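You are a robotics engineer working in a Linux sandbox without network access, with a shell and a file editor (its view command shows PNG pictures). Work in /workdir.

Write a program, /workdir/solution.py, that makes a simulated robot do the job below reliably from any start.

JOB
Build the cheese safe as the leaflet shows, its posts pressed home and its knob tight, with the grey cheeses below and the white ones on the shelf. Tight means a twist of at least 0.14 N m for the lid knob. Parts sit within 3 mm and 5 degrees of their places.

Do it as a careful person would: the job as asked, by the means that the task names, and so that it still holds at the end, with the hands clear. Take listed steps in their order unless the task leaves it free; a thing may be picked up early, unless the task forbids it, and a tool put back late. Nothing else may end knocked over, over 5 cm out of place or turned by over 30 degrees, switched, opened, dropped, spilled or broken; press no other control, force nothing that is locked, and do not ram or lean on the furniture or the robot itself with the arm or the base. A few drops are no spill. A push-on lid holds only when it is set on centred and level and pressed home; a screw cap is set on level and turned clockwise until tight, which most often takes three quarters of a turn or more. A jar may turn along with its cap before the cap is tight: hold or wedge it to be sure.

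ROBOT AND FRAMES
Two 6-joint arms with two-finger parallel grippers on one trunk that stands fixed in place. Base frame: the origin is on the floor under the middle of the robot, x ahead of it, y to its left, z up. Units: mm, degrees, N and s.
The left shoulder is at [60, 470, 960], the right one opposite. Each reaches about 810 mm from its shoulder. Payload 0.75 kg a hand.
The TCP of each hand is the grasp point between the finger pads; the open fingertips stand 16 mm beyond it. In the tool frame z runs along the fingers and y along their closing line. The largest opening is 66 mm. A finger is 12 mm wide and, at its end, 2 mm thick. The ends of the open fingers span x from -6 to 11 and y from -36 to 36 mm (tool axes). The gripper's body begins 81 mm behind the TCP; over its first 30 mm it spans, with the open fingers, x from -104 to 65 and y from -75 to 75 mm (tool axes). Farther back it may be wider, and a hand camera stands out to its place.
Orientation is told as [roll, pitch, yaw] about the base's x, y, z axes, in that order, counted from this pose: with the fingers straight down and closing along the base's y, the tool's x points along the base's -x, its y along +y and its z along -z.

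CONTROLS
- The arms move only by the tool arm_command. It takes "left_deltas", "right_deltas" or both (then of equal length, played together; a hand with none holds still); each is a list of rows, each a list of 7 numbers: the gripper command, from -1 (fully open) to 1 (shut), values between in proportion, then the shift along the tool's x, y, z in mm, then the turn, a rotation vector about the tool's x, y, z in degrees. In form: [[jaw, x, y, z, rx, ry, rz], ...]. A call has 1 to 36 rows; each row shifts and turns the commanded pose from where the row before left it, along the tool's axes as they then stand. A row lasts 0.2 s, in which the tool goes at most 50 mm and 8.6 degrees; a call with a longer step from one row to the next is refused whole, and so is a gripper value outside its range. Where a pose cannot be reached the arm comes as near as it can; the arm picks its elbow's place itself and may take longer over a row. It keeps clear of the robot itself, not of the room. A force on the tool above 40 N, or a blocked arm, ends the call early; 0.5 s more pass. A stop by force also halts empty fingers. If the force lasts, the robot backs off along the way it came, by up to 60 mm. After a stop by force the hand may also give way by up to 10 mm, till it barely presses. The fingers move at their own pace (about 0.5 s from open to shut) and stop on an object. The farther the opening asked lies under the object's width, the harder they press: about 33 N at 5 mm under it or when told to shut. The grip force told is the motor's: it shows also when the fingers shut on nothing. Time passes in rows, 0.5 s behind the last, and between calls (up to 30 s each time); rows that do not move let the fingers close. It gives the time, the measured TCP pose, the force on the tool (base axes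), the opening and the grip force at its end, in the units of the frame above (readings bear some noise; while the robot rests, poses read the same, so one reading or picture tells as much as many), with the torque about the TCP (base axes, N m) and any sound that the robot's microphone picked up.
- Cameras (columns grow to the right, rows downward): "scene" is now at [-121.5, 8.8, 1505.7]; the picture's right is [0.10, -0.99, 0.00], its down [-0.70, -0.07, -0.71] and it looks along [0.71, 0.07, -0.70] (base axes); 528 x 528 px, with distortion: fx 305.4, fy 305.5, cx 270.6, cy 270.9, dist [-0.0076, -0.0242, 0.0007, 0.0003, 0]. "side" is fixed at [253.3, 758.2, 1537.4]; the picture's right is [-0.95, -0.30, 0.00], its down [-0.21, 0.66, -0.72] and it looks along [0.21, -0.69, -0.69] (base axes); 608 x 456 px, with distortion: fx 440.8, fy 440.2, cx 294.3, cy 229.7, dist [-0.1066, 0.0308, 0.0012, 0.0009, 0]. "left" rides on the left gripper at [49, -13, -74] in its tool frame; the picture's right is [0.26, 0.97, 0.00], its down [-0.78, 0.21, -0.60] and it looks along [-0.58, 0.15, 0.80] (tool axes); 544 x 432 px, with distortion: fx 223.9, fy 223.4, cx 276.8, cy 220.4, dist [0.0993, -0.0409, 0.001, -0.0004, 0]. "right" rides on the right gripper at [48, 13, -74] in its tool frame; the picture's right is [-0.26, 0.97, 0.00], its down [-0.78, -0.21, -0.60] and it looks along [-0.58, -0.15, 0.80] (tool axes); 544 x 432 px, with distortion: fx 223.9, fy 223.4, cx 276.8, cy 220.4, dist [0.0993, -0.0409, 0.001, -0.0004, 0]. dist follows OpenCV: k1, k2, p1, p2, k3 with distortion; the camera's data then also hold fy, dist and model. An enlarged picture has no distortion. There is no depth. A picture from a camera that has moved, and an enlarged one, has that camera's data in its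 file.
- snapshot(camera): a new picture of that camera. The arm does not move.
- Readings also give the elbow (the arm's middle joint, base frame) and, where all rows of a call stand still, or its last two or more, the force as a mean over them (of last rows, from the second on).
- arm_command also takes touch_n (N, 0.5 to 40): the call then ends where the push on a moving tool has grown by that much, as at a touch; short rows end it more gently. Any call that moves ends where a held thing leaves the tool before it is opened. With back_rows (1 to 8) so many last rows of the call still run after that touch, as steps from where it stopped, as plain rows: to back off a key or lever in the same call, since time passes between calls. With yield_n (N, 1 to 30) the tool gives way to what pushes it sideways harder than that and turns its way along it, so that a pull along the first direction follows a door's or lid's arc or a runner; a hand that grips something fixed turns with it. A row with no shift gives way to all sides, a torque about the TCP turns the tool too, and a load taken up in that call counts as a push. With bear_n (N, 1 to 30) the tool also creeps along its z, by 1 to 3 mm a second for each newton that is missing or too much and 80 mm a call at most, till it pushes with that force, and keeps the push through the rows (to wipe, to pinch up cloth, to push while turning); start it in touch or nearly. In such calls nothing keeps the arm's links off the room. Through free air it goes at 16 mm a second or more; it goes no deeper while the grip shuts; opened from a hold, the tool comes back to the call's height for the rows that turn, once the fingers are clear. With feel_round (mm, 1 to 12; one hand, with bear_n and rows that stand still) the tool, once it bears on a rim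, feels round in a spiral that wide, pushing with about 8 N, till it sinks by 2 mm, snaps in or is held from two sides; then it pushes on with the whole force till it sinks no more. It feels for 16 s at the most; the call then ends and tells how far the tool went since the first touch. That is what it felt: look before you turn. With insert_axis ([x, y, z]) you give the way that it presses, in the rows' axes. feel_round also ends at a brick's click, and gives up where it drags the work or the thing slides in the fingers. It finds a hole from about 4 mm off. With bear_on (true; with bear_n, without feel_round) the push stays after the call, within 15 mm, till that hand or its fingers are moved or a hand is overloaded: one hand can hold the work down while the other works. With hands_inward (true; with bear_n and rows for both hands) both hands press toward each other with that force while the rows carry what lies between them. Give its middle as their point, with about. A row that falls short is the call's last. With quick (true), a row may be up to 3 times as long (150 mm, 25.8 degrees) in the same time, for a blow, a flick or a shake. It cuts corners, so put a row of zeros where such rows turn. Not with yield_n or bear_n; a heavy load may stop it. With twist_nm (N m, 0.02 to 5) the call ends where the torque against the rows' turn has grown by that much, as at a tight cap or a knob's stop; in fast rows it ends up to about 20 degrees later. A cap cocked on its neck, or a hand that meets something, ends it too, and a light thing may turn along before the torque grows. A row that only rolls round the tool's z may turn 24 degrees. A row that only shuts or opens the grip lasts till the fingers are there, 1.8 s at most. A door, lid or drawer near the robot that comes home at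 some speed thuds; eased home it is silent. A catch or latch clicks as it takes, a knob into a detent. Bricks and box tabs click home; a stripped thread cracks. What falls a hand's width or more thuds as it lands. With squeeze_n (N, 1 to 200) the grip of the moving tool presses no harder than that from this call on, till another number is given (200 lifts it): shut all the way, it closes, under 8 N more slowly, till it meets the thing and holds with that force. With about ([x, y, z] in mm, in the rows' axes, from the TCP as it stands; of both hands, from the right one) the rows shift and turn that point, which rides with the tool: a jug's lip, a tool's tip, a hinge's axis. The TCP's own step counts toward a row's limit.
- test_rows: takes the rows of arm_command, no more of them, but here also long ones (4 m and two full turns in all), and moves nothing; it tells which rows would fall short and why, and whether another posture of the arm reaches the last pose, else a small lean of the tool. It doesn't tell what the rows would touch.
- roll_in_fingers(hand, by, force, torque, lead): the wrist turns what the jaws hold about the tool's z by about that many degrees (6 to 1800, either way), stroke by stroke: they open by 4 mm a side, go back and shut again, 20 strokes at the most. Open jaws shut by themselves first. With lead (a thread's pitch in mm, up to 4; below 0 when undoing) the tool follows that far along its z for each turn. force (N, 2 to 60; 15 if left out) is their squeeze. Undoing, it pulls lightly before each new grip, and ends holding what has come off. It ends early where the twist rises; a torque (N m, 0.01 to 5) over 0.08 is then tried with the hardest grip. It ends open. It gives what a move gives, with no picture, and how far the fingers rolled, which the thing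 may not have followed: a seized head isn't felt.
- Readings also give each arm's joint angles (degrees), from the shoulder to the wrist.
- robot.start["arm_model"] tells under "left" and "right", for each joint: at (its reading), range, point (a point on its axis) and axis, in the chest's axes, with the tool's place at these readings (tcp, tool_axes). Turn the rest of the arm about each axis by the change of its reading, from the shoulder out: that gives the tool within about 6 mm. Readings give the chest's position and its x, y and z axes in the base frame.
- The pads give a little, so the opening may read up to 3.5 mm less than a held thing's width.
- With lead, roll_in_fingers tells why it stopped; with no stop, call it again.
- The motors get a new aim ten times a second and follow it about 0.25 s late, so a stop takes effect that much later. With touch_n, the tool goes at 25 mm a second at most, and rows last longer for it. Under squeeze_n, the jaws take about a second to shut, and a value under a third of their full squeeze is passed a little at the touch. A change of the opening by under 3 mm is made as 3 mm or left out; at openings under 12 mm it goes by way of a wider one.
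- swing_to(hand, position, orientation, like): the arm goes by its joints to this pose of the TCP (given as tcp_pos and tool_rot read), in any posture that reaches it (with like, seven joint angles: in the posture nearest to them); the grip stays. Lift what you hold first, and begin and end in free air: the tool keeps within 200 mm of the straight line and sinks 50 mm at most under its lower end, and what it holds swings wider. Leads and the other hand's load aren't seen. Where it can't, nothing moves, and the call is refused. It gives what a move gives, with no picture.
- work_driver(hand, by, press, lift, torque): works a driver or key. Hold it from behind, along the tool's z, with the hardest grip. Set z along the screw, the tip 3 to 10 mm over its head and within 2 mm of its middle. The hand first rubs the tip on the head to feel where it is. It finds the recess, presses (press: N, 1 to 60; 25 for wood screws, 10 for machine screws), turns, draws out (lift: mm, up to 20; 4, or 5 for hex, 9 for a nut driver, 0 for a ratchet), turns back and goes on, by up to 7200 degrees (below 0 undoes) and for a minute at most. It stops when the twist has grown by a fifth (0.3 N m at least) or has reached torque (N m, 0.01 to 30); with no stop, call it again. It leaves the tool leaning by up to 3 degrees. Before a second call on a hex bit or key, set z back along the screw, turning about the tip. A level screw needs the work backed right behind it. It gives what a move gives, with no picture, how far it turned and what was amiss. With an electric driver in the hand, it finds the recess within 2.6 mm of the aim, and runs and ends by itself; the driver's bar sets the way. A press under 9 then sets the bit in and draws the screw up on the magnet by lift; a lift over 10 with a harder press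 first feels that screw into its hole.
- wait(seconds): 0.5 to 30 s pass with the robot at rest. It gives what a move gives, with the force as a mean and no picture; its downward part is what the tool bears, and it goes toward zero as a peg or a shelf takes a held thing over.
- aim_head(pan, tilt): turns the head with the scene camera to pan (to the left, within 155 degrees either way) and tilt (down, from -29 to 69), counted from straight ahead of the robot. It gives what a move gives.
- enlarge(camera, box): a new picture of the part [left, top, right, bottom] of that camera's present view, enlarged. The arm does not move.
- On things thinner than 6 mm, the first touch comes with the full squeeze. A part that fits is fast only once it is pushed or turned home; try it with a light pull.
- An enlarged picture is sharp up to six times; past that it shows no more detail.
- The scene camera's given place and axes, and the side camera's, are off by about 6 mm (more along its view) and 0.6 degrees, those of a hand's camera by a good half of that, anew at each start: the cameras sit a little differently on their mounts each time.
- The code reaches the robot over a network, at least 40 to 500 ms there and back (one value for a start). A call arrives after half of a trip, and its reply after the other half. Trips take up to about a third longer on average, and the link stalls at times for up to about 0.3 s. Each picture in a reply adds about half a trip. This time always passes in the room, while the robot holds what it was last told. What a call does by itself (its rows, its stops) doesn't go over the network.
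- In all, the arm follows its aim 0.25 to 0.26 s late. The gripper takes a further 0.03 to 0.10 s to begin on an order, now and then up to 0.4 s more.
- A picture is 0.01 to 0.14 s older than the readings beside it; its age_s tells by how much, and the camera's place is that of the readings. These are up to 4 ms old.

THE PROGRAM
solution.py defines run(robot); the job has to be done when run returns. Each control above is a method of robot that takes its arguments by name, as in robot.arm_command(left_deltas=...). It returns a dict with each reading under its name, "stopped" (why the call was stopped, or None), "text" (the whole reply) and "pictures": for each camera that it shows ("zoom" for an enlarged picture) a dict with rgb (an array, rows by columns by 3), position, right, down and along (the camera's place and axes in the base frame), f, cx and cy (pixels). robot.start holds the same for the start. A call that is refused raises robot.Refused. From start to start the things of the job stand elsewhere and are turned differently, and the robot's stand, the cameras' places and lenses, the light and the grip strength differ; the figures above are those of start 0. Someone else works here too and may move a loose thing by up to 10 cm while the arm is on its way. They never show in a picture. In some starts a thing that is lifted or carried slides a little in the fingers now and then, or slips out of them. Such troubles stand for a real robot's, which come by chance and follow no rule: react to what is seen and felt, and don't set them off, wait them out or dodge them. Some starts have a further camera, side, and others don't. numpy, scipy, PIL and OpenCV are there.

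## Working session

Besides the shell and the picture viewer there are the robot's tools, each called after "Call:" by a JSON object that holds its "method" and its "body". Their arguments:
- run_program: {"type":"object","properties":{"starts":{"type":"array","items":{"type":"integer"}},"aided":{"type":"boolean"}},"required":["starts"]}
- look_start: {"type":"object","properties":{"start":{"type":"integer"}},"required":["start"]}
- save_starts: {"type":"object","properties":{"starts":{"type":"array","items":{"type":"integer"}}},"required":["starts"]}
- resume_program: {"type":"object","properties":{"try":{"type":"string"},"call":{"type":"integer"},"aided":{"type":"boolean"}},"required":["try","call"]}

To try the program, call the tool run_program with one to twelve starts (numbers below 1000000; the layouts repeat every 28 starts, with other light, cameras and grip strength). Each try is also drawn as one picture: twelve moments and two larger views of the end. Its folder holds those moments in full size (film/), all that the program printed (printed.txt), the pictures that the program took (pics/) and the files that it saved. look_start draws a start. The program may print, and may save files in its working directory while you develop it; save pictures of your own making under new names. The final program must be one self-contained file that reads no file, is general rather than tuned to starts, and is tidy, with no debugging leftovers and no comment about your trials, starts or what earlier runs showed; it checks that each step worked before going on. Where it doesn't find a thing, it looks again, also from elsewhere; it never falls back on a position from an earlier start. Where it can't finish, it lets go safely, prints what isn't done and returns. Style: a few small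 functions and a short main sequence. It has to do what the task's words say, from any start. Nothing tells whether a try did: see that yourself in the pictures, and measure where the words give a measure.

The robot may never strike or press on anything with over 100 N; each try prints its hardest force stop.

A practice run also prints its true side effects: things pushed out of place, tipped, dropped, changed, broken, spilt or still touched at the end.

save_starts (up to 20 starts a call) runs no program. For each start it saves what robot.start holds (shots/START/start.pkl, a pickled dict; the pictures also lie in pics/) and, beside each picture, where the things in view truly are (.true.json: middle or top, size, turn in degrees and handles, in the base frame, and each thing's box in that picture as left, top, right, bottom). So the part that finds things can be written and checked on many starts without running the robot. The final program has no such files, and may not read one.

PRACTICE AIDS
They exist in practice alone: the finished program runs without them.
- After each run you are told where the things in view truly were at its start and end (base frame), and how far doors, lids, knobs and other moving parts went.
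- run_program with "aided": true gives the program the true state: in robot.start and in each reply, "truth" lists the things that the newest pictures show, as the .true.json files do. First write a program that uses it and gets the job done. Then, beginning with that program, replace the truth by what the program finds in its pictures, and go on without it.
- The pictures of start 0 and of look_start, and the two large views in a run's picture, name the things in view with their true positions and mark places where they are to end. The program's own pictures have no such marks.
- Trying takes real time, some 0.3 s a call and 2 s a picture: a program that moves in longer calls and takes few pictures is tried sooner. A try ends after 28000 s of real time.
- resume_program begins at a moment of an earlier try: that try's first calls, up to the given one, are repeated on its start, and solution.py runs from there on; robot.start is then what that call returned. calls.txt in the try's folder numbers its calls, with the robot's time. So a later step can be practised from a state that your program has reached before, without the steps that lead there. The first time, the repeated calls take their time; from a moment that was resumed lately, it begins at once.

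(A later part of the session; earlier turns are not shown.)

```bash
cd /workdir; cat src/50_plan.py src/60_bench.py src/65_survey.py
```

```text
# ---------------------------------------------------------------- choosing grips and ways

def aim(heading, tilt, roll=0):
    """The turn of a tool that leans from straight down by tilt, toward that heading."""
    return about(2, heading) @ about(1, -tilt) @ DOWN @ about(2, roll)


def grip_at(point, heading, tilt, roll, depth=4):
    """A tool pose with the point between the pads, so far beyond the TCP."""
    return pose(point, aim(heading, tilt, roll)) @ pose((-3, 0, -depth))


def lifted(T, rise):
    return pose((0, 0, rise)) @ T


def backed(T, way):
    return T @ pose((0, 0, -way))


class Room:
    """The solids that an arm has to keep clear of."""

    def __init__(self, things):
        solids = [(thing.pose, np.array(solid[:3]), solid[3]) for thing in things for solid in thing.shape.solids]
        self.back = np.array([inverse(T @ pose(ranges.mean(1))) for T, ranges, _ in solids])
        self.radius = np.array([radius for *_, radius in solids])
        self.half = np.array([np.ptp(ranges, axis=1) / 2 - (radius, radius, 0) for _, ranges, radius in solids])

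    def gaps(self, points, k=slice(None)):
        """The distance from each solid to each point."""
        own = points @ self.back[k, :3, :3].transpose(0, 2, 1) + self.back[k, None, :3, 3]
        out = np.maximum(np.abs(own) - self.half[k, None], 0)
        return np.hypot(np.maximum(np.hypot(out[..., 0], out[..., 1]) - self.radius[k, None], 0), out[..., 2])

    def gap(self, points, weights=1):
        middle = points.mean(0, keepdims=True)
        near = self.gaps(middle)[:, 0] < np.linalg.norm(points - middle, axis=1).max() + 40
        return (self.gaps(points, near) * weights).min(initial=40)

    def clearance(self, chain, q, opening):
        """How far the hand and the forearm stay off; the fingertips' gaps count more, as they are known best."""
        tool, (_, _, elbow, wrist, *_), _ = chain.links(q)
        fingers = np.vstack([(FINGER_SKIN + (0, opening / 2, 0)) * (1, side, 1) for side in (1, -1)])
        limb = np.vstack([np.linspace(carry(tool, (0, 0, -150)), wrist, 3), np.linspace(wrist, elbow, 10)])
        return min(self.gap(carry(tool, fingers), np.interp(fingers[:, 2], (-40, 10), (1, 2.5))),
                   self.gap(carry(tool, PALM_SKIN)), self.gaps(limb).min() - 36)


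def strain(chain, tool):
    """The joint angles for a tool pose, and a cost that grows near the ends of the reach and the joints."""
    spare, q = chain.spare(tool), chain.joints(tool)
    play = min((q - LIMITS[:, 0]).min(), (LIMITS[:, 1] - q).min())
    return q, (12 / spare) ** 2 + (9 / play) ** 2 if spare > 3 and play > 5 else np.inf


def station_cost(arm, room, tool, opening, rise, most=np.inf):
    """The cost of taking or leaving a thing with this tool pose, and the free pose to come from and go to."""
    (q, cost), (high, more) = strain(arm.chain, tool), strain(arm.chain, lifted(tool, rise))
    cost = max(cost, more) + (np.abs(q - high).max() / 60) ** 2
    if cost >= most:
        return np.inf, None
    gap = room.clearance(arm.chain, q, opening)
    if gap < 1 or cost + (10 / gap) ** 2 >= most:
        return np.inf, None
    ways = []
    for out in (backed(tool, 50), lifted(backed(tool, 35), 25), lifted(tool, 45), lifted(backed(tool, 20), 55)):
        (end, extra), middle = strain(arm.chain, out), arm.chain.joints(between(tool, out, 2)[0])
        if extra < np.inf:
            gaps = [gap] + [room.clearance(arm.chain, joints, opening) / share for joints, share in ((middle, 1), (end, 1.5))]
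            ways.append((cost + extra / 4 + (10 / max(min(gaps), .1)) ** 2, out))
    return min(ways, key=lambda way: way[0], default=(np.inf, None))


def raised(chain, q, rise):
    """The joints with the tool that much higher, and drawn in as far as the reach needs."""
    tool = lifted(chain.tool(q), rise)
    wrist = carry(tool, (0, 0, -HAND)) - chain.shoulder
    share = min(1, np.sqrt(max(585 ** 2 - wrist[2] ** 2, 1)) / np.hypot(*wrist[:2]))
    return np.clip(chain.joints(pose((*(share - 1) * wrist[:2], 0)) @ tool), LIMITS[:, 0] + 8, LIMITS[:, 1] - 8)


def route(arm, room, goal, least=.4):
    """Tool poses on a clear way to the goal's joint angles, led over the things as far as needed; or None."""
    chain, start = arm.chain, arm.joints
    load = [carry(arm.load.local, points) for points in arm.load.shape.skins()] if arm.load else []

    def gap(q):
        return min([room.clearance(chain, q, max(arm.jaw, arm.opening))] + [room.gap(carry(chain.tool(q), p)) for p in load])

    ends, ways = [(chain.tool(q), gap(q)) for q in (start, goal)], []
    for first, last in sorted(product((0, 50, 110, 190), repeat=2), key=sum):
        knots = [start] + [raised(chain, q, rise) for q, rise in ((start, first), (goal, last)) if rise] + [goal]
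        path = [q for a, b in zip(knots, knots[1:])
                for q in np.linspace(a, b, int(max(np.abs(b - a) * (9, 9, 8, 4, 4, 3)) / 20) + 2)[1:]]
        tools = [chain.tool(q) for q in path]
        wanted = [min([22] + [.8 * free + .1 * apart(end, tool) for end, free in ends]) for tool in tools]
        ways.append((min((gap(q) + 1) / (need + 1) for q, need in zip(path, wanted)), tools))
        if ways[-1][0] >= 1:
            break
    share, tools = max(ways, key=lambda way: way[0])
    return tools if share > least else None

# ---------------------------------------------------------------- the bench

PARK, WORK_TOP = np.array([-32, -5, 85, 0, 75, 0.]), 780
STANDING = np.array([1, 1, .05, .03, .03, 1.])
ASKEW = np.array([3, 3, 4, 12, 12, 1.])
SLIP = np.array([1, .3, 1, .8, 2, .8])
WOBBLE = np.array([.15, .15, .05, .03, .03, .1])


class Bench:
    """The arms, the cameras, the things, and what is believed of their poses."""

    def __init__(self, robot):
        self.robot, self.belief, self.watcher, self.plan = robot, Belief(), None, None
        self.things, self.lost, self.mounted, self.shunned = [], [], [], []
        picture = robot.start['pictures']['scene']
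        self.head = Body('head', local=picture_pose(picture))
        self.eye = Camera('scene', picture, np.eye(4), self.head)
        self.belief.doubt(self.eye, (5, 5, 8, .5, .5, .5))
        self.table = Body('table', SHAPES['table'], pose((0, 0, WORK_TOP)))
        self.arms = [Arm(robot, side, self.belief) for side in ('left', 'right')]

    @property
    def base(self):
        return self.named('base')[0]

    def named(self, name):
        return [thing for thing in self.things if thing.name == name]

    def add(self, name, local, parent):
        self.things.append(Body(name, SHAPES[name], local, parent))
        return self.things[-1]

    def hand_over(self, thing, parent, spread, local=None):
        """From now on the thing rides on that parent."""
        thing.put(thing.pose if local is None else parent.pose @ local, parent)
        self.belief.doubt(thing, spread, keep=0)

    def room(self, without=None, extra=()):
        return Room([self.table, *extra] + [thing for thing in self.things if thing is not without])

    def view(self, points, most=6):
        return View(self.eye.shoot(self.robot, points, most), self.eye)

    def other(self, arm):
        return self.arms[arm is self.arms[0]]

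    def bodies(self):
        """All that may hide a thing."""
        return [thing for thing in self.things if thing not in self.lost] + [part for arm in self.arms for part in arm.parts]

    def match(self, views, seen, least=.4):
        """Fits the bodies to the views, leaving out those that don't fit; returns those that did."""
        while True:
            fit = Fit(views, seen, self.bodies(), self.belief).search().polish()
            tried, seen = seen, [body for body in seen if fit.shows(body, least)]
            if seen and all(body in seen or fit.count(body)[0] < 25 for body in tried):
                self.belief.learn(fit)
                return seen
            fit.undo()
            if not seen:
                return []

    def seek(self, views, thing, spread, frame=None):
        """Looks for a thing with more and more doubt of its pose; tells whether it is seen."""
        for scale, least in ((1, .7), (4, .65), (1, .45)):
            before = self.belief.cover.copy()
            self.belief.doubt(thing, scale * spread, frame=frame)
            if self.match(views, [thing], least):
                return True
            self.belief.cover = before
        return False

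    def panorama(self):
        """Three enlarged pictures side by side, which show the whole work top."""
        wide, side = self.eye.size[0], self.eye.size[0] / 3
        top = round(self.eye.project(carry(self.table.pose, [(490, 0, 30)]))[0][0, 1] - side / 2)
        tiles = [self.robot.enlarge(camera='scene', box=[k * side, top, (k + 1) * side, top + side])['pictures']['zoom']
                 for k in (0, 2, 1)]
        whole = {**tiles[2], 'cx': tiles[2]['cx'] + wide, 'rgb': np.tile(tiles[2]['rgb'], (1, 3, 1))}
        for tile in tiles:
            s = whole['f'] / tile['f']
            warp = np.array([[s, 0, whole['cx'] - s * tile['cx']], [0, s, whole['cy'] - s * tile['cy']]])
            cv2.warpAffine(tile['rgb'], warp, whole['rgb'].shape[1::-1], whole['rgb'], borderMode=cv2.BORDER_TRANSPARENT)
        return View(whole, self.eye)

    def look(self, arm, wanted=(), points=None):
        """Corrects the poses of the hand, its load and the things; the head and a watching hand look at the points."""
        views, found = [arm.view()], []
        if points is not None:
            views += [self.view(points)] + [other.view(points) for other in self.arms if other is self.watcher]
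        for view in views:
            found += self.match([view], [thing for thing in self.things if thing is not arm.load])
        for thing in wanted:
            if thing is arm.load:
                if not self.seek(views, thing, SLIP, arm.pinch):
                    raise Trouble(f'the {thing.name} is not seen in the hand')
            elif thing not in found:
                if not self.seek(views, thing, ASKEW if thing.shape is CHEESE else 2 * STANDING, pose(thing.centre)):
                    self.miss(thing)

    def miss(self, thing):
        self.lost.append(thing)
        raise Trouble(f'the {thing.name} is not where it was')

    def travel(self, arm, tool):
        path = route(arm, self.room(arm.load, self.other(arm).parts), arm.chain.joints(tool))
        if path is None:
            raise Trouble('there is no clear way')
        self.watcher = None if self.watcher is arm else self.watcher
        arm.follow(path)

    def watch(self, arm, points, tool):
        """Brings the idle hand to where it sees the points from another side than the working hand, bound for the tool pose."""
        other, middle, spots = self.other(arm), points.mean(0), []
        other.jaw = WIDEST
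        room, sight = self.room(extra=arm.parts + [Body('hand', GRIPPER, tool)]), unit(middle - arm.camera.at)
        for heading, tilt, far in product(range(-120, 121, 15), (45, 55, 65, 75), (170, 220)):
            spot = backed(pose(middle + (0, 0, 35), aim(heading, tilt, 180)), far)
            (q, cost), eye = strain(other.chain, spot), (spot @ other.mount)[:3, 3]
            if cost < 1 and room.clearance(other.chain, q, WIDEST) > 35:
                spots.append((cost + 3 * hidden(eye, points, arm.parts).mean() + (unit(middle - eye) @ sight) ** 2, spot))
        for _, spot in sorted(spots, key=lambda spot: spot[0])[:8]:
            if route(other, room, other.chain.joints(spot), least=.9):
                self.travel(other, spot)
                self.watcher = other
                return

    def park(self, *arms):
        for arm in arms:
            if np.abs(arm.joints - PARK).max() > 5:
                self.travel(arm, arm.chain.tool(PARK))

    def calibrate(self, arm):
        """Finds the camera's place on the hand from the fingers, and the joints' offsets from the kit."""
        middle = self.base.at
        for tilt, heading, opening in ((15, 25, WIDEST), (35, -15, 18)):
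            spot = np.array([middle[0] - 110, middle[1] / 2 - 170 * arm.chain.sign, middle[2] + 230])
            arm.jaw = opening
            self.travel(arm, pose(spot, aim(heading * arm.chain.sign, tilt, 180)))
            views = [arm.view()]
            self.match(views, arm.fingers)
            if len(self.match(views, self.things)) < 3:
                raise Trouble(f'the {arm.name} hand does not see the kit')
        self.park(arm)


# ---------------------------------------------------------------- finding the things

AREA, CELL = ((320, 760), (-660, 660)), 220
WOOD, TEAL = ((15, 90), (4, 26), (27, 65)), ((20, 78), (-22, -7), (-10, 10))
GREY, WHITE = ((18, 64), (-3, 2), (-9, 8)), ((66, 100), (-6, 4), (-4, 24))
FLAT, FACING = [spin(yaw) for yaw in range(-88, 90, 4)], [spin(yaw) for yaw in range(-24, 25, 4)]


class Looks:
    """A thing's colour, how it may stand or lie, the score that shows it, and how far it may lean."""

    def __init__(self, colour, standing, least, lying=(), lean=(.02, .02)):
        self.colour, self.standing, self.least, self.lying = colour, standing, least, lying
        self.spread = np.array([5, 5, .05, *lean, 4])


def on_its_side(radius, middle, step):
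    return [spin(yaw) @ pose((0, 0, radius), (0, 90, 0)) @ pose((0, 0, -middle)) for yaw in range(0, 360, step)]


LOOKS = {
    'base': Looks(WOOD, [lifted(T, BASE_HIGH) for T in FLAT], .33), 'lid': Looks(WOOD, FLAT, .4), 'shelf': Looks(WOOD, FLAT, .33),
    'row of posts': Looks(WOOD, FACING, .25), 'post': Looks(WOOD, [], .25, on_its_side(12, 57, 6)),
    'long panel': Looks(TEAL, FACING, .22, lean=(.1, 1)), 'end panel': Looks(TEAL, FACING, .2, lean=(.1, 2)),
    'white cheese': Looks(WHITE, [pose()], .22, on_its_side(24.5, 16, 20)),
    'grey cheese': Looks(GREY, [pose()], .2, on_its_side(24.5, 16, 20)),
    'knob': Looks(WHITE, [pose()], .22, on_its_side(17, 22, 20))}
KIT = ['lid', 'shelf', 'row of posts'] + ['long panel', 'end panel', 'white cheese', 'grey cheese'] * 2 + ['knob']


def silhouette(view, bodies):
    mask = np.zeros(view.size[::-1], np.uint8)
    for body in bodies:
        for block in body.shape.shown:
            pixels, p = view.project(carry(body.pose, block.points))
            if p[:, 2].min() > 15:
                cv2.fillConvexPoly(mask, cv2.convexHull(np.int32(pixels + .5)), 1)
    return mask > 0


def support(marks, tints, reach, shifts=np.zeros((1, 3))):
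    """For each shift of the body, how near its marks lie to edges and how well its colour fills its outline.

    A line with the same on both sides, like a joint between boards, is no outline.
    """
    view, body = marks.view, marks.body
    (pixels, normals, _), mask = marks.linear([]), silhouette(view, [body])
    p = np.float32(view.project(carry(body.pose, marks.own))[1])[:, :, None] + np.float32(shifts @ view.pose[:3, :3]).T
    at = view.f * p[:, :2] / np.maximum(p[:, 2:], 1) + np.float32(view.axis[:, None])
    sides = [view.cells(at + np.float32(side * normals[:, :, None])) for side in (-5, 5)]
    like, light = (np.array([tint[cells] for cells in sides]) for tint in tints)
    inside = np.array([mask[tuple(np.int32(pixels + side * normals + .5).T[::-1])] for side in (-5, 5)])
    real = np.abs(like[0] - like[1]) + np.abs(light[0] - light[1]) / 8 + (inside[0] == inside[1])[:, None]
    edges = (view.nearness(reach, normals, at) * np.minimum(real, 1)).sum(0) / (len(p) + 10)
    return edges * (like[inside].sum(0) / (inside.sum() + 4) - .25 * like[~inside].sum(0) / ((~inside).sum() + 4) + .3)


def guesses(view, shape, tints, stances, area):
    """Poses in the area, the likeliest first."""
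    shifts, found = box(*[np.arange(2, CELL, 4) - CELL / 2] * 2, [0]), []
    for centre, stance in product(box(*[np.arange(low + CELL / 2, high, CELL) for low, high in area], [0]), stances):
        marks = Marks(view, Body('guess', shape, pose(centre) @ stance), [], most=90)
        score = support(marks, tints, 3, shifts)
        for _ in range(5):
            best = score.argmax()
            found.append((score[best], pose(shifts[best]) @ marks.body.pose))
            score[np.linalg.norm(shifts - shifts[best], axis=1) < 15] = -1
    return [T for _, T in sorted(found, key=lambda guess: -guess[0])]


def find(bench, view, name, stances, spread):
    """The best pose for a thing of that name that the view shows besides the known ones, or None."""
    shape, looks, known = SHAPES[name], LOOKS[name], bench.bodies()
    alike = [body for body in known if body.name in LOOKS and LOOKS[body.name].colour == looks.colour]
    tints = view.tints(looks.colour, silhouette(view, alike))
    room, core, tried, best = Room(known + [bench.table]), np.vstack(list(shape.skins())), [], (looks.least, None)
    for T in guesses(view, shape, tints, stances, AREA):
        points = carry(T, core)
        foot = points[points[:, 2] < points[:, 2].min() + 3].mean(0, keepdims=True) - (0, 0, 12)
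        rests = name == 'base' or room.gaps(foot).min() == 0 and (room.gaps(points + (0, 0, 3)).min(0) == 0).mean() < .05
        if rests and all(apart(T, other) > 14 for other in tried):
            body, belief = Body(name, shape, T), Belief()
            belief.doubt(body, spread, frame=pose(body.centre))
            if Fit([view], [body], known, belief).search(600).polish().shows(body, .5):
                best = max(best, (support(Marks(view, body, known), tints, 2)[0], body.pose), key=lambda found: found[0])
            tried.append(T)
        if len(tried) >= 30:
            break
    return best[1]


def lookouts(bench):
    """Views of the work top: the head's first, then from each empty hand held high over it."""
    yield bench.panorama()
    for arm in bench.arms:
        for x, y in ((400, 330), (500, 260), (420, 70)) if arm.load is None else ():
            bench.travel(arm, pose(bench.table.at + (x, -y * arm.chain.sign, 290), aim(0, 15, 180)))
            yield arm.view()
        bench.park(arm)


def pin(bench, view, things):
    """Ties the poses of things that were just found to the view that showed them."""
    for thing in things:
        bench.belief.doubt(thing, LOOKS[thing.name].spread * (4, 4, 1, 1, 1, 1), keep=0, frame=pose(thing.centre))
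    bench.belief.learn(Fit([view], things, bench.bodies(), bench.belief).polish((1.3, 1.3)))


def unpack(bench, name, T):
    """Adds the things that were found at that pose, with their holders."""
    local = inverse(bench.table.pose) @ T
    if name == 'row of posts':
        posts = [bench.add('post', local @ pose((0, y, TENON)), bench.table) for y in ROW]
        bench.add('stand', local, bench.table)
        return posts
    if 'panel' in name:
        bench.add('rack', spin(yaw_of(T), local[:3, 3]), bench.table)
    return [bench.add(name, local, bench.table)]


def survey(bench):
    """Finds the base, which tells the work top's height, and then the rest of the kit."""
    wanted, bench.things = list(KIT), []
    for view in lookouts(bench):
        found = []
        for rise in () if bench.things else (0, -50, 50):
            stances = [lifted(T, WORK_TOP + rise) for T in LOOKS['base'].standing]
            T = find(bench, view, 'base', stances, (12, 12, 12, 0, 0, 4))
            if T is not None:
                bench.table.local = pose((0, 0, T[2, 3] - BASE_HIGH))
                bench.belief.doubt(bench.table, (0, 0, 10, 0, 0, 0), keep=0)
                found = unpack(bench, 'base', T)
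                break
        for name in list(wanted) if bench.things else ():
            T = find(bench, view, name, [bench.table.pose @ T for T in LOOKS[name].standing], LOOKS[name].spread)
            if T is not None:
                found += unpack(bench, name, T)
                wanted.remove(name)
        if found:
            pin(bench, view, found)
        if not wanted:
            return
    raise Trouble('not found: ' + ', '.join(wanted))


def relocate(bench, thing, spots=()):
    """Finds a thing again: where it was or at one of these spots, else wherever it may stand or lie."""
    looks, tops = LOOKS[thing.name], [(bench.table, 0), (bench.base, 0)]
    tops += [(body, {'shelf': SHELF_THICK, 'lid': LID_TOP}[body.name]) for body in bench.named('shelf') + bench.named('lid')]
    tops = [(top, z) for top, z in tops if thing not in top.line()]
    for view in lookouts(bench):
        for spot in spots:
            bench.hand_over(thing, spot.parent, (1, 1, 4, 1, 1, 1), spot.local)
            if bench.match([view], [thing], .7):
                return
        for stances, (top, z) in product((looks.standing, looks.lying), tops):
            T = find(bench, view, thing.name, [lifted(T, top.at[2] + z) for T in stances], looks.spread)
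            if T is not None:
                thing.put(T, top)
                return pin(bench, view, [thing])
    raise Trouble(f'the {thing.name} is nowhere to be seen')
```

```bash
cd /workdir; cat src/70_kinds.py src/80_skills.py src/90_main.py
```

```text
# ---------------------------------------------------------------- how each part is handled

HOVER, THREAD, TIGHT = 14, 3, .14


class Kind:
    """How a part is handled. Grips are (tool pose on the part, cost); turns are its symmetries.

    It comes free of its holder after a lift by out, and meets the rim of its place at the height rim. Where the
    reach demands it, it may be taken with skewed jaws, or be left to slide the last of the way down its grooves.
    """

    def __init__(self, grips, turns, width, opening, out, rim, play, squeeze=200, guide=0, skews=(0,), slides=(0,)):
        self.grips, self.turns = sorted(grips, key=lambda grip: grip[1]), turns
        self.width, self.opening, self.out, self.rim, self.squeeze = width, opening, out, rim, squeeze
        self.play, self.guide, self.skews, self.slides, self.release = np.array(play), guide, skews, slides, width + 10


def leaning(points, headings, tilts, rolls=(180, 0), depth=4):
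    """Grips from these points, headings and tilts; those with the camera on top see more and are preferred."""
    return [(grip_at(point, heading, tilt, roll, depth), cost + (roll == 0))
            for (point, cost), heading, tilt, roll in product(points, headings, tilts, rolls)]


def rail_grips(places, headings):
    return leaning([((0, y, HIGH - 9), abs(y) / 50) for y in places], headings, range(0, 81, 10), depth=7)


QUARTERS, ANY_TURN, IN_GROOVES = range(0, 360, 90), range(0, 360, 10), (.5, .7, 4, .5, .3, .3)
POST_FOOT = Kind(leaning([((0, 0, z), z / 30) for z in (25, 45, 65)], QUARTERS, range(30, 81, 10)), [0], 24, 44, 0, 0, STANDING)
ROUND = Kind(leaning([((0, 0, 19), 0)], [0], range(12, 70, 8), depth=3) + leaning([((0, 0, 18), 2)], [0], range(12, 70, 8), depth=7),
             ANY_TURN, 49, 64, 40, 0, STANDING * 2, squeeze=4.5)
KINDS = {
    'post': Kind(leaning([((0, 0, z), z / 200) for z in (60, 85, 110)], [0], range(30, 81, 10), [180]),
                 QUARTERS, 24, 44, 28, TENON, (.2, .2, 1, .2, .2, .5)),
    'grey cheese': ROUND, 'white cheese': ROUND,
    'end panel': Kind(rail_grips(range(-40, 41, 20), (90, -90)), [0], 6, 24, 32, POST_HIGH, IN_GROOVES,
                      guide=10, slides=(0, 10, 20)),
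    'long panel': Kind(rail_grips(range(-75, 76, 25), [90]), (0, 180), 6, 26, 32, POST_HIGH, IN_GROOVES,
                       guide=10, skews=(0, 5, -5, 8, -8), slides=(0, 10, 20, 30)),
    'shelf': Kind(leaning([((0, 0, 32), 0)], range(0, 180, 10), range(20, 71, 10), depth=6),
                  (0, 180), 18, 36, 25, POST_HIGH - LEDGE_HIGH, (1.5, 1.5, 2, 1, 1, 1)),
    'lid': Kind(leaning([((0, 0, 24), 0)], range(0, 180, 10), range(20, 61, 8), depth=11), (0, 180), 8, 26, 25, LID_UNDER, (2, 2, 2, 1, 1, 1)),
    'knob': Kind(leaning([((0, 0, 25), 0)], [0], range(20, 61, 8)), ANY_TURN, 34, 52, 30, STUD - THREAD, (1, 1, 2, 1, 1, 0), squeeze=22)}


class Plan:
    """Which arm takes a thing by which grip, and which of the equal poses of its place it goes to."""

    def __init__(self, bench, thing, place, kind=None, arms=None, most=np.inf):
        self.thing, self.kind, self.cost, self.arm = thing, kind or KINDS[thing.name], most, None
        self.origin, self.final, self.rim, self.troubles = Body(thing.name, thing.shape, thing.local, thing.parent), True, self.kind.rim, 0
        kind, rooms = self.kind, (bench.room(thing, extra=[place]), bench.room())
        for (grip, cost), arm in product(kind.grips, arms or bench.arms):
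            cost += 5 * sum(grip is other for other in bench.shunned)
            ends = [(lifted(grip, slide), kind.rim + HOVER - slide, slide / 8) for slide in kind.slides]
            more, last, end, way_out = self.station(arm, rooms[0], place, ends, kind.release, self.cost - cost)
            starts = [(pose(grip[:3, 3], about(2, skew) @ grip[:3, :3]), kind.out, abs(skew) / 3) for skew in kind.skews]
            rest, first, start, way_in = self.station(arm, rooms[1], thing, starts, kind.opening, self.cost - cost - more)
            if cost + more + rest < self.cost:
                self.cost, self.arm, self.chosen, self.entry, self.exit = cost + more + rest, arm, grip, way_in, way_out
                self.grip, self.pick, self.slide = spin(first) @ grip, spin(first) @ start, end[2, 3] - grip[2, 3]
                self.place = Body(place.name, place.shape, place.local @ spin(last - first), place.parent)

    def station(self, arm, room, body, choices, opening, most):
        """The cheapest of these tool poses on the body, in any of its turns, and the free way to it."""
        best = np.inf, None, None, None
        for (grip, rise, extra), turn in product(choices, self.kind.turns if most > 0 else ()):
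            tool = body.pose @ spin(turn) @ grip
            cost, free = station_cost(arm, room, tool, opening, rise, min(best[0], most) - extra)
            if cost + extra < best[0]:
                best = cost + extra, turn, grip, inverse(tool) @ free
        return best

    def turn_back(self):
        """From now on the thing is bound for where it came from."""
        self.place, self.exit, self.final, self.rim, self.slide = self.origin, self.entry, False, self.kind.out - 12, 0

    def tool(self, rise=0, aside=(0, 0)):
        """The tool pose that holds the thing so far over its place."""
        return pose((*aside, rise)) @ self.place.pose @ inverse(self.thing.local)

    def height(self):
        return self.thing.at[2] - self.place.at[2]

    def astray(self):
        """How far the thing's corners lie aside from the line over its place."""
        corners = self.thing.shape.bounds * ((0, 0, 1) if self.kind.turns is ANY_TURN else 1)
        return np.linalg.norm((carry(self.thing.pose, corners) - carry(self.place.pose, corners))[:, :2], axis=1).max()

    def outline(self, rise):
        """Points around the thing so far over its place, and around the rim."""
        corners = self.thing.shape.bounds + np.sign(self.thing.shape.bounds - self.thing.shape.middle) * 20
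        return carry(lifted(self.place.pose, rise), corners)


def choose(bench, things, place):
    """The best plan for one of these things; where the way by a resting place is better, the plan to go there."""
    best = min((Plan(bench, thing, place, most=60) for thing in things), key=lambda plan: plan.cost)
    cost = best.cost - 4
    for thing, spot in product(things, resting_places(bench, place) if cost > 4 else ()):
        first, home = Plan(bench, thing, spot, most=cost), (thing.local, thing.parent)
        thing.local, thing.parent = spot.local, spot.parent
        second = Plan(bench, thing, place, most=cost - first.cost)
        thing.local, thing.parent = home
        if first.arm and second.arm and thing.parent is not spot.parent:
            best, cost, first.final, first.rim = first, first.cost + second.cost, False, 0
    if best.arm is None:
        raise Trouble(f'the {place.name} is out of reach')
    return best


def resting_places(bench, place):
    """Where one hand can leave a thing for the other."""
    if place.name == 'lid':
        return [Body('lid', place.shape, pose((-22, y, POST_HIGH)), bench.base) for y in (-35, 35)]
    if place.name in ('grey cheese', 'white cheese', 'knob'):
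        return [Body(place.name, place.shape, pose((-4, y, TENON)), *bench.named('stand')) for y in (0, -60, 60)]
    return []

# ---------------------------------------------------------------- taking and leaving things

def grasp(bench, plan):
    arm, thing, kind = plan.arm, plan.thing, plan.kind
    arm.jaw = kind.opening
    bench.travel(arm, thing.pose @ plan.pick @ plan.entry)
    bench.look(arm, [thing])
    arm.glide(thing.pose @ plan.pick @ between(plan.entry, np.eye(4), 2)[0])
    bench.look(arm, [thing])
    arm.settle(thing.pose @ plan.pick, within=1.3)
    bench.look(arm, [thing])
    arm.grip(0, squeeze_n=kind.squeeze)
    if not kind.width - 4.5 < arm.opening < kind.width + 3:
        bench.miss(thing)


def take(bench, plan):
    arm, thing = plan.arm, plan.thing
    bench.park(bench.other(arm))
    grasp(bench, plan)
    rise = max(plan.kind.out, plan.rim + HOVER - plan.height() if plan.astray() < 15 else 0)
    arm.load, arm.heard, bench.plan = thing, '', plan
    bench.hand_over(thing, arm.hand, (1.2, 1.2, 1.2, 1.5, 1.5, 1.5), inverse(plan.grip))
    arm.glide(lifted(arm.hand.pose, rise), free=False)
    bench.look(arm, [thing])


def line_up(bench, plan):
    """Brings the held thing just over the rim of its place."""
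    arm, rise = plan.arm, plan.rim + 8
    for _ in range(5):
        bench.look(arm, [bench.base] * (plan.final and not bench.mounted[4:]) + [plan.thing], plan.outline(rise))
        if plan.height() < plan.rim + 8 and plan.astray() < 1.6:
            break
        rise = plan.rim + (4 if plan.astray() < 5 else 8)
        arm.settle(plan.tool(rise), plan.thing.local[:3, 3], upright=.3)


def sink(bench, plan, rise):
    """Lowers the held thing to that height; while it sticks, it circles under a light push. Tells whether it got there."""
    arm = plan.arm
    arm.glide(plan.tool(rise), gap=5, free=False)
    for radius in (0, 1, 1.8, 2.6, 3.5):
        if radius:
            circle = [plan.tool(plan.height(), aside) for aside in ring(radius, 0, count=12)[:, :2]]
            arm.follow(circle + [plan.tool(rise)], push=(0, 0, -2), free=False)
        bench.belief.doubt(bench.base, WOBBLE * 3)
        bench.look(arm, [plan.thing], plan.outline(rise))
        if lean_of(plan.thing.pose) > 6:
            return False
        if plan.height() < max(rise, plan.slide) + 3.5:
            return True
    return False


def lower(bench, plan):
    """Leads the held thing past the rim and down to its seat; tells whether it got there."""
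    for rise in plan.rim - np.array([7, 20, 50, 90]):
        if rise > plan.slide + 4:
            if not sink(bench, plan, rise):
                return False
            if plan.kind.guide:
                plan.arm.grip(0, squeeze_n=plan.kind.guide)
    for _ in range(3):
        seated = sink(bench, plan, plan.slide - 1)
        if not seated or plan.astray() < 1.6 or plan.kind.guide:
            break
    return seated


def put_in(bench, plan):
    arm = plan.arm
    bench.travel(arm, plan.tool(plan.rim + HOVER))
    bench.watch(arm, plan.outline(plan.rim), plan.tool(plan.slide))
    for _ in range(2):
        line_up(bench, plan)
        if lower(bench, plan):
            return
        arm.grip(0, squeeze_n=plan.kind.squeeze)
        arm.glide(lifted(arm.hand.pose, plan.rim + HOVER - plan.height()), free=False)
    raise Trouble(f'the {plan.thing.name} does not go in')


def press_home(plan):
    """Pushes the post down harder and harder till it snaps in; a fresh grip frees it where it binds."""
    arm = plan.arm
    for _ in range(3):
        with suppress(Trouble):
            for force in range(10, 41, 6):
                if 'snap' not in arm.heard:
                    arm.follow([plan.tool(-1)] * 3, push=(0, 0, -force), free=False)
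        arm.follow([plan.tool()] * 2, free=False)
        if 'snap' in arm.heard:
            return
        arm.grip(plan.kind.release)
        arm.settle(plan.tool(1))
        arm.grip(0)
    raise Trouble('the post does not snap in')


def leave(bench, plan):
    """Lets go, draws back and looks how the thing sits."""
    arm, thing = plan.arm, plan.thing
    arm.grip(plan.kind.release)
    arm.load = bench.plan = None
    bench.hand_over(thing, plan.place.parent, plan.kind.play, plan.place.local)
    arm.glide(arm.hand.pose @ plan.exit, free=False)
    bench.belief.doubt(bench.base, WOBBLE * 3)
    bench.look(arm, [thing], plan.outline(0))


def sits(thing, place):
    return np.linalg.norm(thing.centre - place.centre) < 2.2 and lean_of(thing.pose) < 4


def mount(bench, place):
    """Brings a part to its place, by way of a resting place if need be, and sets it anew if it sits badly."""
    for _ in range(3):
        spare = [thing for thing in bench.named(place.name) if thing not in bench.mounted]
        begun = [thing for thing in spare if thing.parent is not bench.table]
        if bench.plan is None and not (begun and sits(begun[0], place) and place.name != 'post'):
            take(bench, choose(bench, begun or spare, place))
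        plan = bench.plan
        if plan:
            begun = [plan.thing]
            put_in(bench, plan)
            if place.name == 'post':
                press_home(plan)
                bench.mounted.append(plan.thing)
            leave(bench, plan)
        if sits(begun[0], place):
            bench.mounted += [thing for thing in begun[:1] if thing not in bench.mounted]
            return
    raise Trouble(f'the {place.name} does not sit well')


def withdraw(bench, arm):
    """Lifts a held thing clear of the others, or draws the open hand back from them."""
    room, tool = bench.room(arm.load), arm.hand.pose
    if arm.load:
        skin, rise = carry(arm.load.pose, np.vstack(list(arm.load.shape.skins()))), 0
        while room.gap(skin + (0, 0, rise)) < 12 and arm.chain.spare(lifted(tool, rise + 4)) > 3:
            rise += 4
        arm.glide(lifted(tool, rise), free=False)
    elif room.clearance(arm.chain, arm.joints, arm.opening) < 30:
        arm.grip(min(max(arm.jaw, arm.opening + 10), WIDEST))
        free = station_cost(arm, room, tool, arm.jaw, 0)[1]
        arm.glide(backed(tool, 50) if free is None else free, free=False)


def recover(bench):
    """Frees the hands, finds again what has moved or slipped, and puts back what can't be brought to its place."""
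    plan, spots = bench.plan, []
    if plan:
        plan.troubles += 1
        plan.arm.grip(0, squeeze_n=plan.kind.squeeze)
        if plan.arm.opening < .55 * plan.kind.width:
            bench.lost.append(plan.thing)
            plan.thing.put(plan.thing.pose, bench.table)
            plan.arm.load = bench.plan = None
            spots = [plan.place, plan.origin]
    for arm in bench.arms:
        withdraw(bench, arm)
    while bench.lost:
        thing = bench.lost[0]
        bench.park(*bench.arms)
        relocate(bench, thing, spots or [Body(thing.name, thing.shape, thing.local, thing.parent)])
        bench.lost.pop(0)
    if bench.plan and plan.troubles > 1:
        put_back(bench, plan)


def put_back(bench, plan):
    bench.shunned.append(plan.chosen)
    plan.turn_back()
    put_in(bench, plan)
    leave(bench, plan)


def persist(bench, step, *details, tries=7):
    """Does a step; when something goes wrong, sets things right and takes it up again."""
    for attempt in range(tries):
        try:
            if attempt:
                recover(bench)
            return step(bench, *details)
        except Trouble:
            if attempt == tries - 1:
                raise


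def draw_near(bench, goal):
    """Draws the base toward the robot by its two near posts, so that its far side comes within reach."""
    base = bench.base
    posts = sorted(sorted(bench.named('post'), key=lambda post: post.at[0])[:2], key=lambda post: -post.at[1])
    plans = [Plan(bench, post, Body('post', post.shape, pose(goal - base.at) @ post.pose), POST_FOOT, [arm])
             for arm, post in zip(bench.arms, posts)]
    if not all(plan.arm for plan in plans):
        raise Trouble('the near posts are out of reach')
    for plan in plans:
        grasp(bench, plan)
    for _ in range(3):
        shift, before = (goal - base.at) * (1, 1, 0), [arm.hand.pose for arm in bench.arms]
        if np.linalg.norm(shift) < 4:
            break
        drive({arm: arm.commands(between(T, pose(shift) @ T, 8), 2.5 * unit(shift)) for arm, T in zip(bench.arms, before)})
        went = np.mean([arm.hand.at - T[:3, 3] for arm, T in zip(bench.arms, before)], axis=0)
        base.put(pose(went * (1, 1, 0)) @ base.pose, bench.table)
        bench.belief.doubt(base, STANDING * 2)
        bench.match([bench.view(carry(base.pose, base.shape.bounds * 1.3))], [base] + bench.named('post'))
    for plan in plans:
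        plan.arm.grip(POST_FOOT.opening)
    for plan in plans:
        plan.arm.glide(plan.arm.hand.pose @ plan.exit, free=False)
        bench.look(plan.arm)


def knob_grip(at, heading, tilt):
    return grip_at(at + (0, 0, 25), heading, tilt, 0)


def longest_stroke(bench, knob):
    """The arm, its tilt, and its first and last heading for the longest clockwise stroke about the knob."""
    room, best = bench.room(knob), (0,)
    for arm, tilt in product(bench.arms, (44, 50, 56)):
        first = 150
        for heading in range(150, -151, -5):
            q, cost = strain(arm.chain, knob_grip(knob.at, heading, tilt))
            if cost > .4 or room.clearance(arm.chain, q, WIDEST) < 10:
                first = heading - 5
            elif first - heading > best[0]:
                best = first - heading, arm, tilt, (first + heading) / 2
    if best[0] < 30:
        raise Trouble('the knob is out of reach')
    span, arm, tilt, middle = best
    return arm, tilt, middle + min(span, 100) / 2, middle - min(span, 100) / 2


def is_tight(twists):
    """The readings hold some 0.05 N m of the joints' friction, so the last ones have to lie well over the mark."""
    return any(min(twists[-count:]) > TIGHT + margin for count, margin in ((2, .12), (4, .07), (8, .04)))


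def tighten(bench):
    """Turns the knob stroke by stroke till it is tight, and keeps the lid in the middle as it goes."""
    (knob,), (lid,), kind = bench.named('knob'), bench.named('lid'), KINDS['knob']
    arm, tilt, first, last = longest_stroke(bench, knob)
    twists = [0]

    def look():
        bench.belief.doubt(lid, (1, 1, 0, 0, 0, .6))
        bench.belief.doubt(knob, (0, 0, .2, 0, 0, 0))
        bench.belief.doubt(bench.base, WOBBLE * 4)
        bench.look(arm, [knob, lid], carry(lid.pose, lid.shape.bounds * (1, 1, 6) - (0, 0, 100)))

    bench.park(bench.other(arm))
    arm.jaw = kind.opening
    bench.travel(arm, backed(knob_grip(knob.at, first, tilt), 40))
    for _ in range(int(2000 / (first - last))):
        look()
        arm.settle(knob_grip(knob.at, first, tilt), within=1.2)
        arm.grip(0, squeeze_n=kind.squeeze)
        heading, middle = first, np.r_[bench.base.at[:2], knob.at[2]]
        while heading > last and not is_tight(twists):
            heading = max(heading - (10 if max(twists[-3:]) < .11 else 2.5), last)
            arm.glide(knob_grip(middle, heading, tilt), push=(0, 0, -2), free=False)
            twists.append(arm.twist)
        if is_tight(twists):
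            break
        arm.grip(kind.opening)
        arm.follow([knob_grip(knob.at, heading, tilt) for heading in np.linspace(last, first, 10)])
    for _ in range(3):
        look()
        aside = (bench.base.at - lid.at) * (1, 1, 0)
        if np.linalg.norm(aside) < 1.5:
            break
        arm.glide(pose(aside) @ arm.hand.pose, push=1.5 * unit(aside), free=False)
    arm.grip(kind.opening)
    arm.glide(backed(arm.hand.pose, 50))
    if not is_tight(twists):
        raise Trouble('the knob does not get tight')


# ---------------------------------------------------------------- the job

def get_ready(bench):
    """Takes the hands out of the head's view, finds the kit, and learns where the hands truly are."""
    below = Room([Body('table', SHAPES['table'], pose((0, 0, min(arm.hand.at[2] for arm in bench.arms) - 70)))])
    for arm in bench.arms:
        arm.sync()
        arm.follow(route(arm, below, PARK, least=-1))
    survey(bench)
    for arm in bench.arms:
        bench.calibrate(arm)


def steps(bench):
    """The leaflet's steps in their order: what is done, by which function, and with what."""
    def part(name, local, parent):
        return name, mount, Body(name, SHAPES[name], local, parent)

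    yield 'finding the kit', get_ready
    base, (shelf,), (lid,) = bench.base, bench.named('shelf'), bench.named('lid')
    yield from (part('post', pose(corner), base) for corner in CORNERS)
    yield 'drawing the base near', draw_near, base.at - (41, 0, 0)
    yield from (part('grey cheese', pose((0, y, 0)), base) for y in (-DISC_Y, DISC_Y))
    yield from (part('end panel', spin(90 * side, (0, POST_Y * side, 0)), base) for side in (1, -1))
    yield part('shelf', spin(90, (0, 0, LEDGE_HIGH)), base)
    yield from (part('white cheese', pose((y * np.sign(shelf.local[1, 0]), 0, SHELF_THICK)), shelf) for y in (-DISC_Y, DISC_Y))
    yield from (part('long panel', pose((x, 0, 0)), base) for x in (POST_X, -POST_X))
    yield part('lid', pose((0, 0, POST_HIGH - LID_UNDER)), base)
    yield part('knob', pose((0, 0, LID_TOP + THREAD)), lid)
    yield 'tightening the knob', tighten


def clear_hands(bench):
    """Puts back what is still held, and takes both hands away."""
    if bench.plan:
        with suppress(Trouble):
            put_back(bench, bench.plan)
    for arm in bench.arms:
        with suppress(Trouble):
            withdraw(bench, arm)
            bench.park(arm)


def run(robot):
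    bench = Bench(robot)
    for what, step, *details in steps(bench):
        try:
            persist(bench, step, *details)
        except Trouble as trouble:
            print(f'Not done: {what} and all that follows ({trouble}).')
            break
    clear_hands(bench)
```

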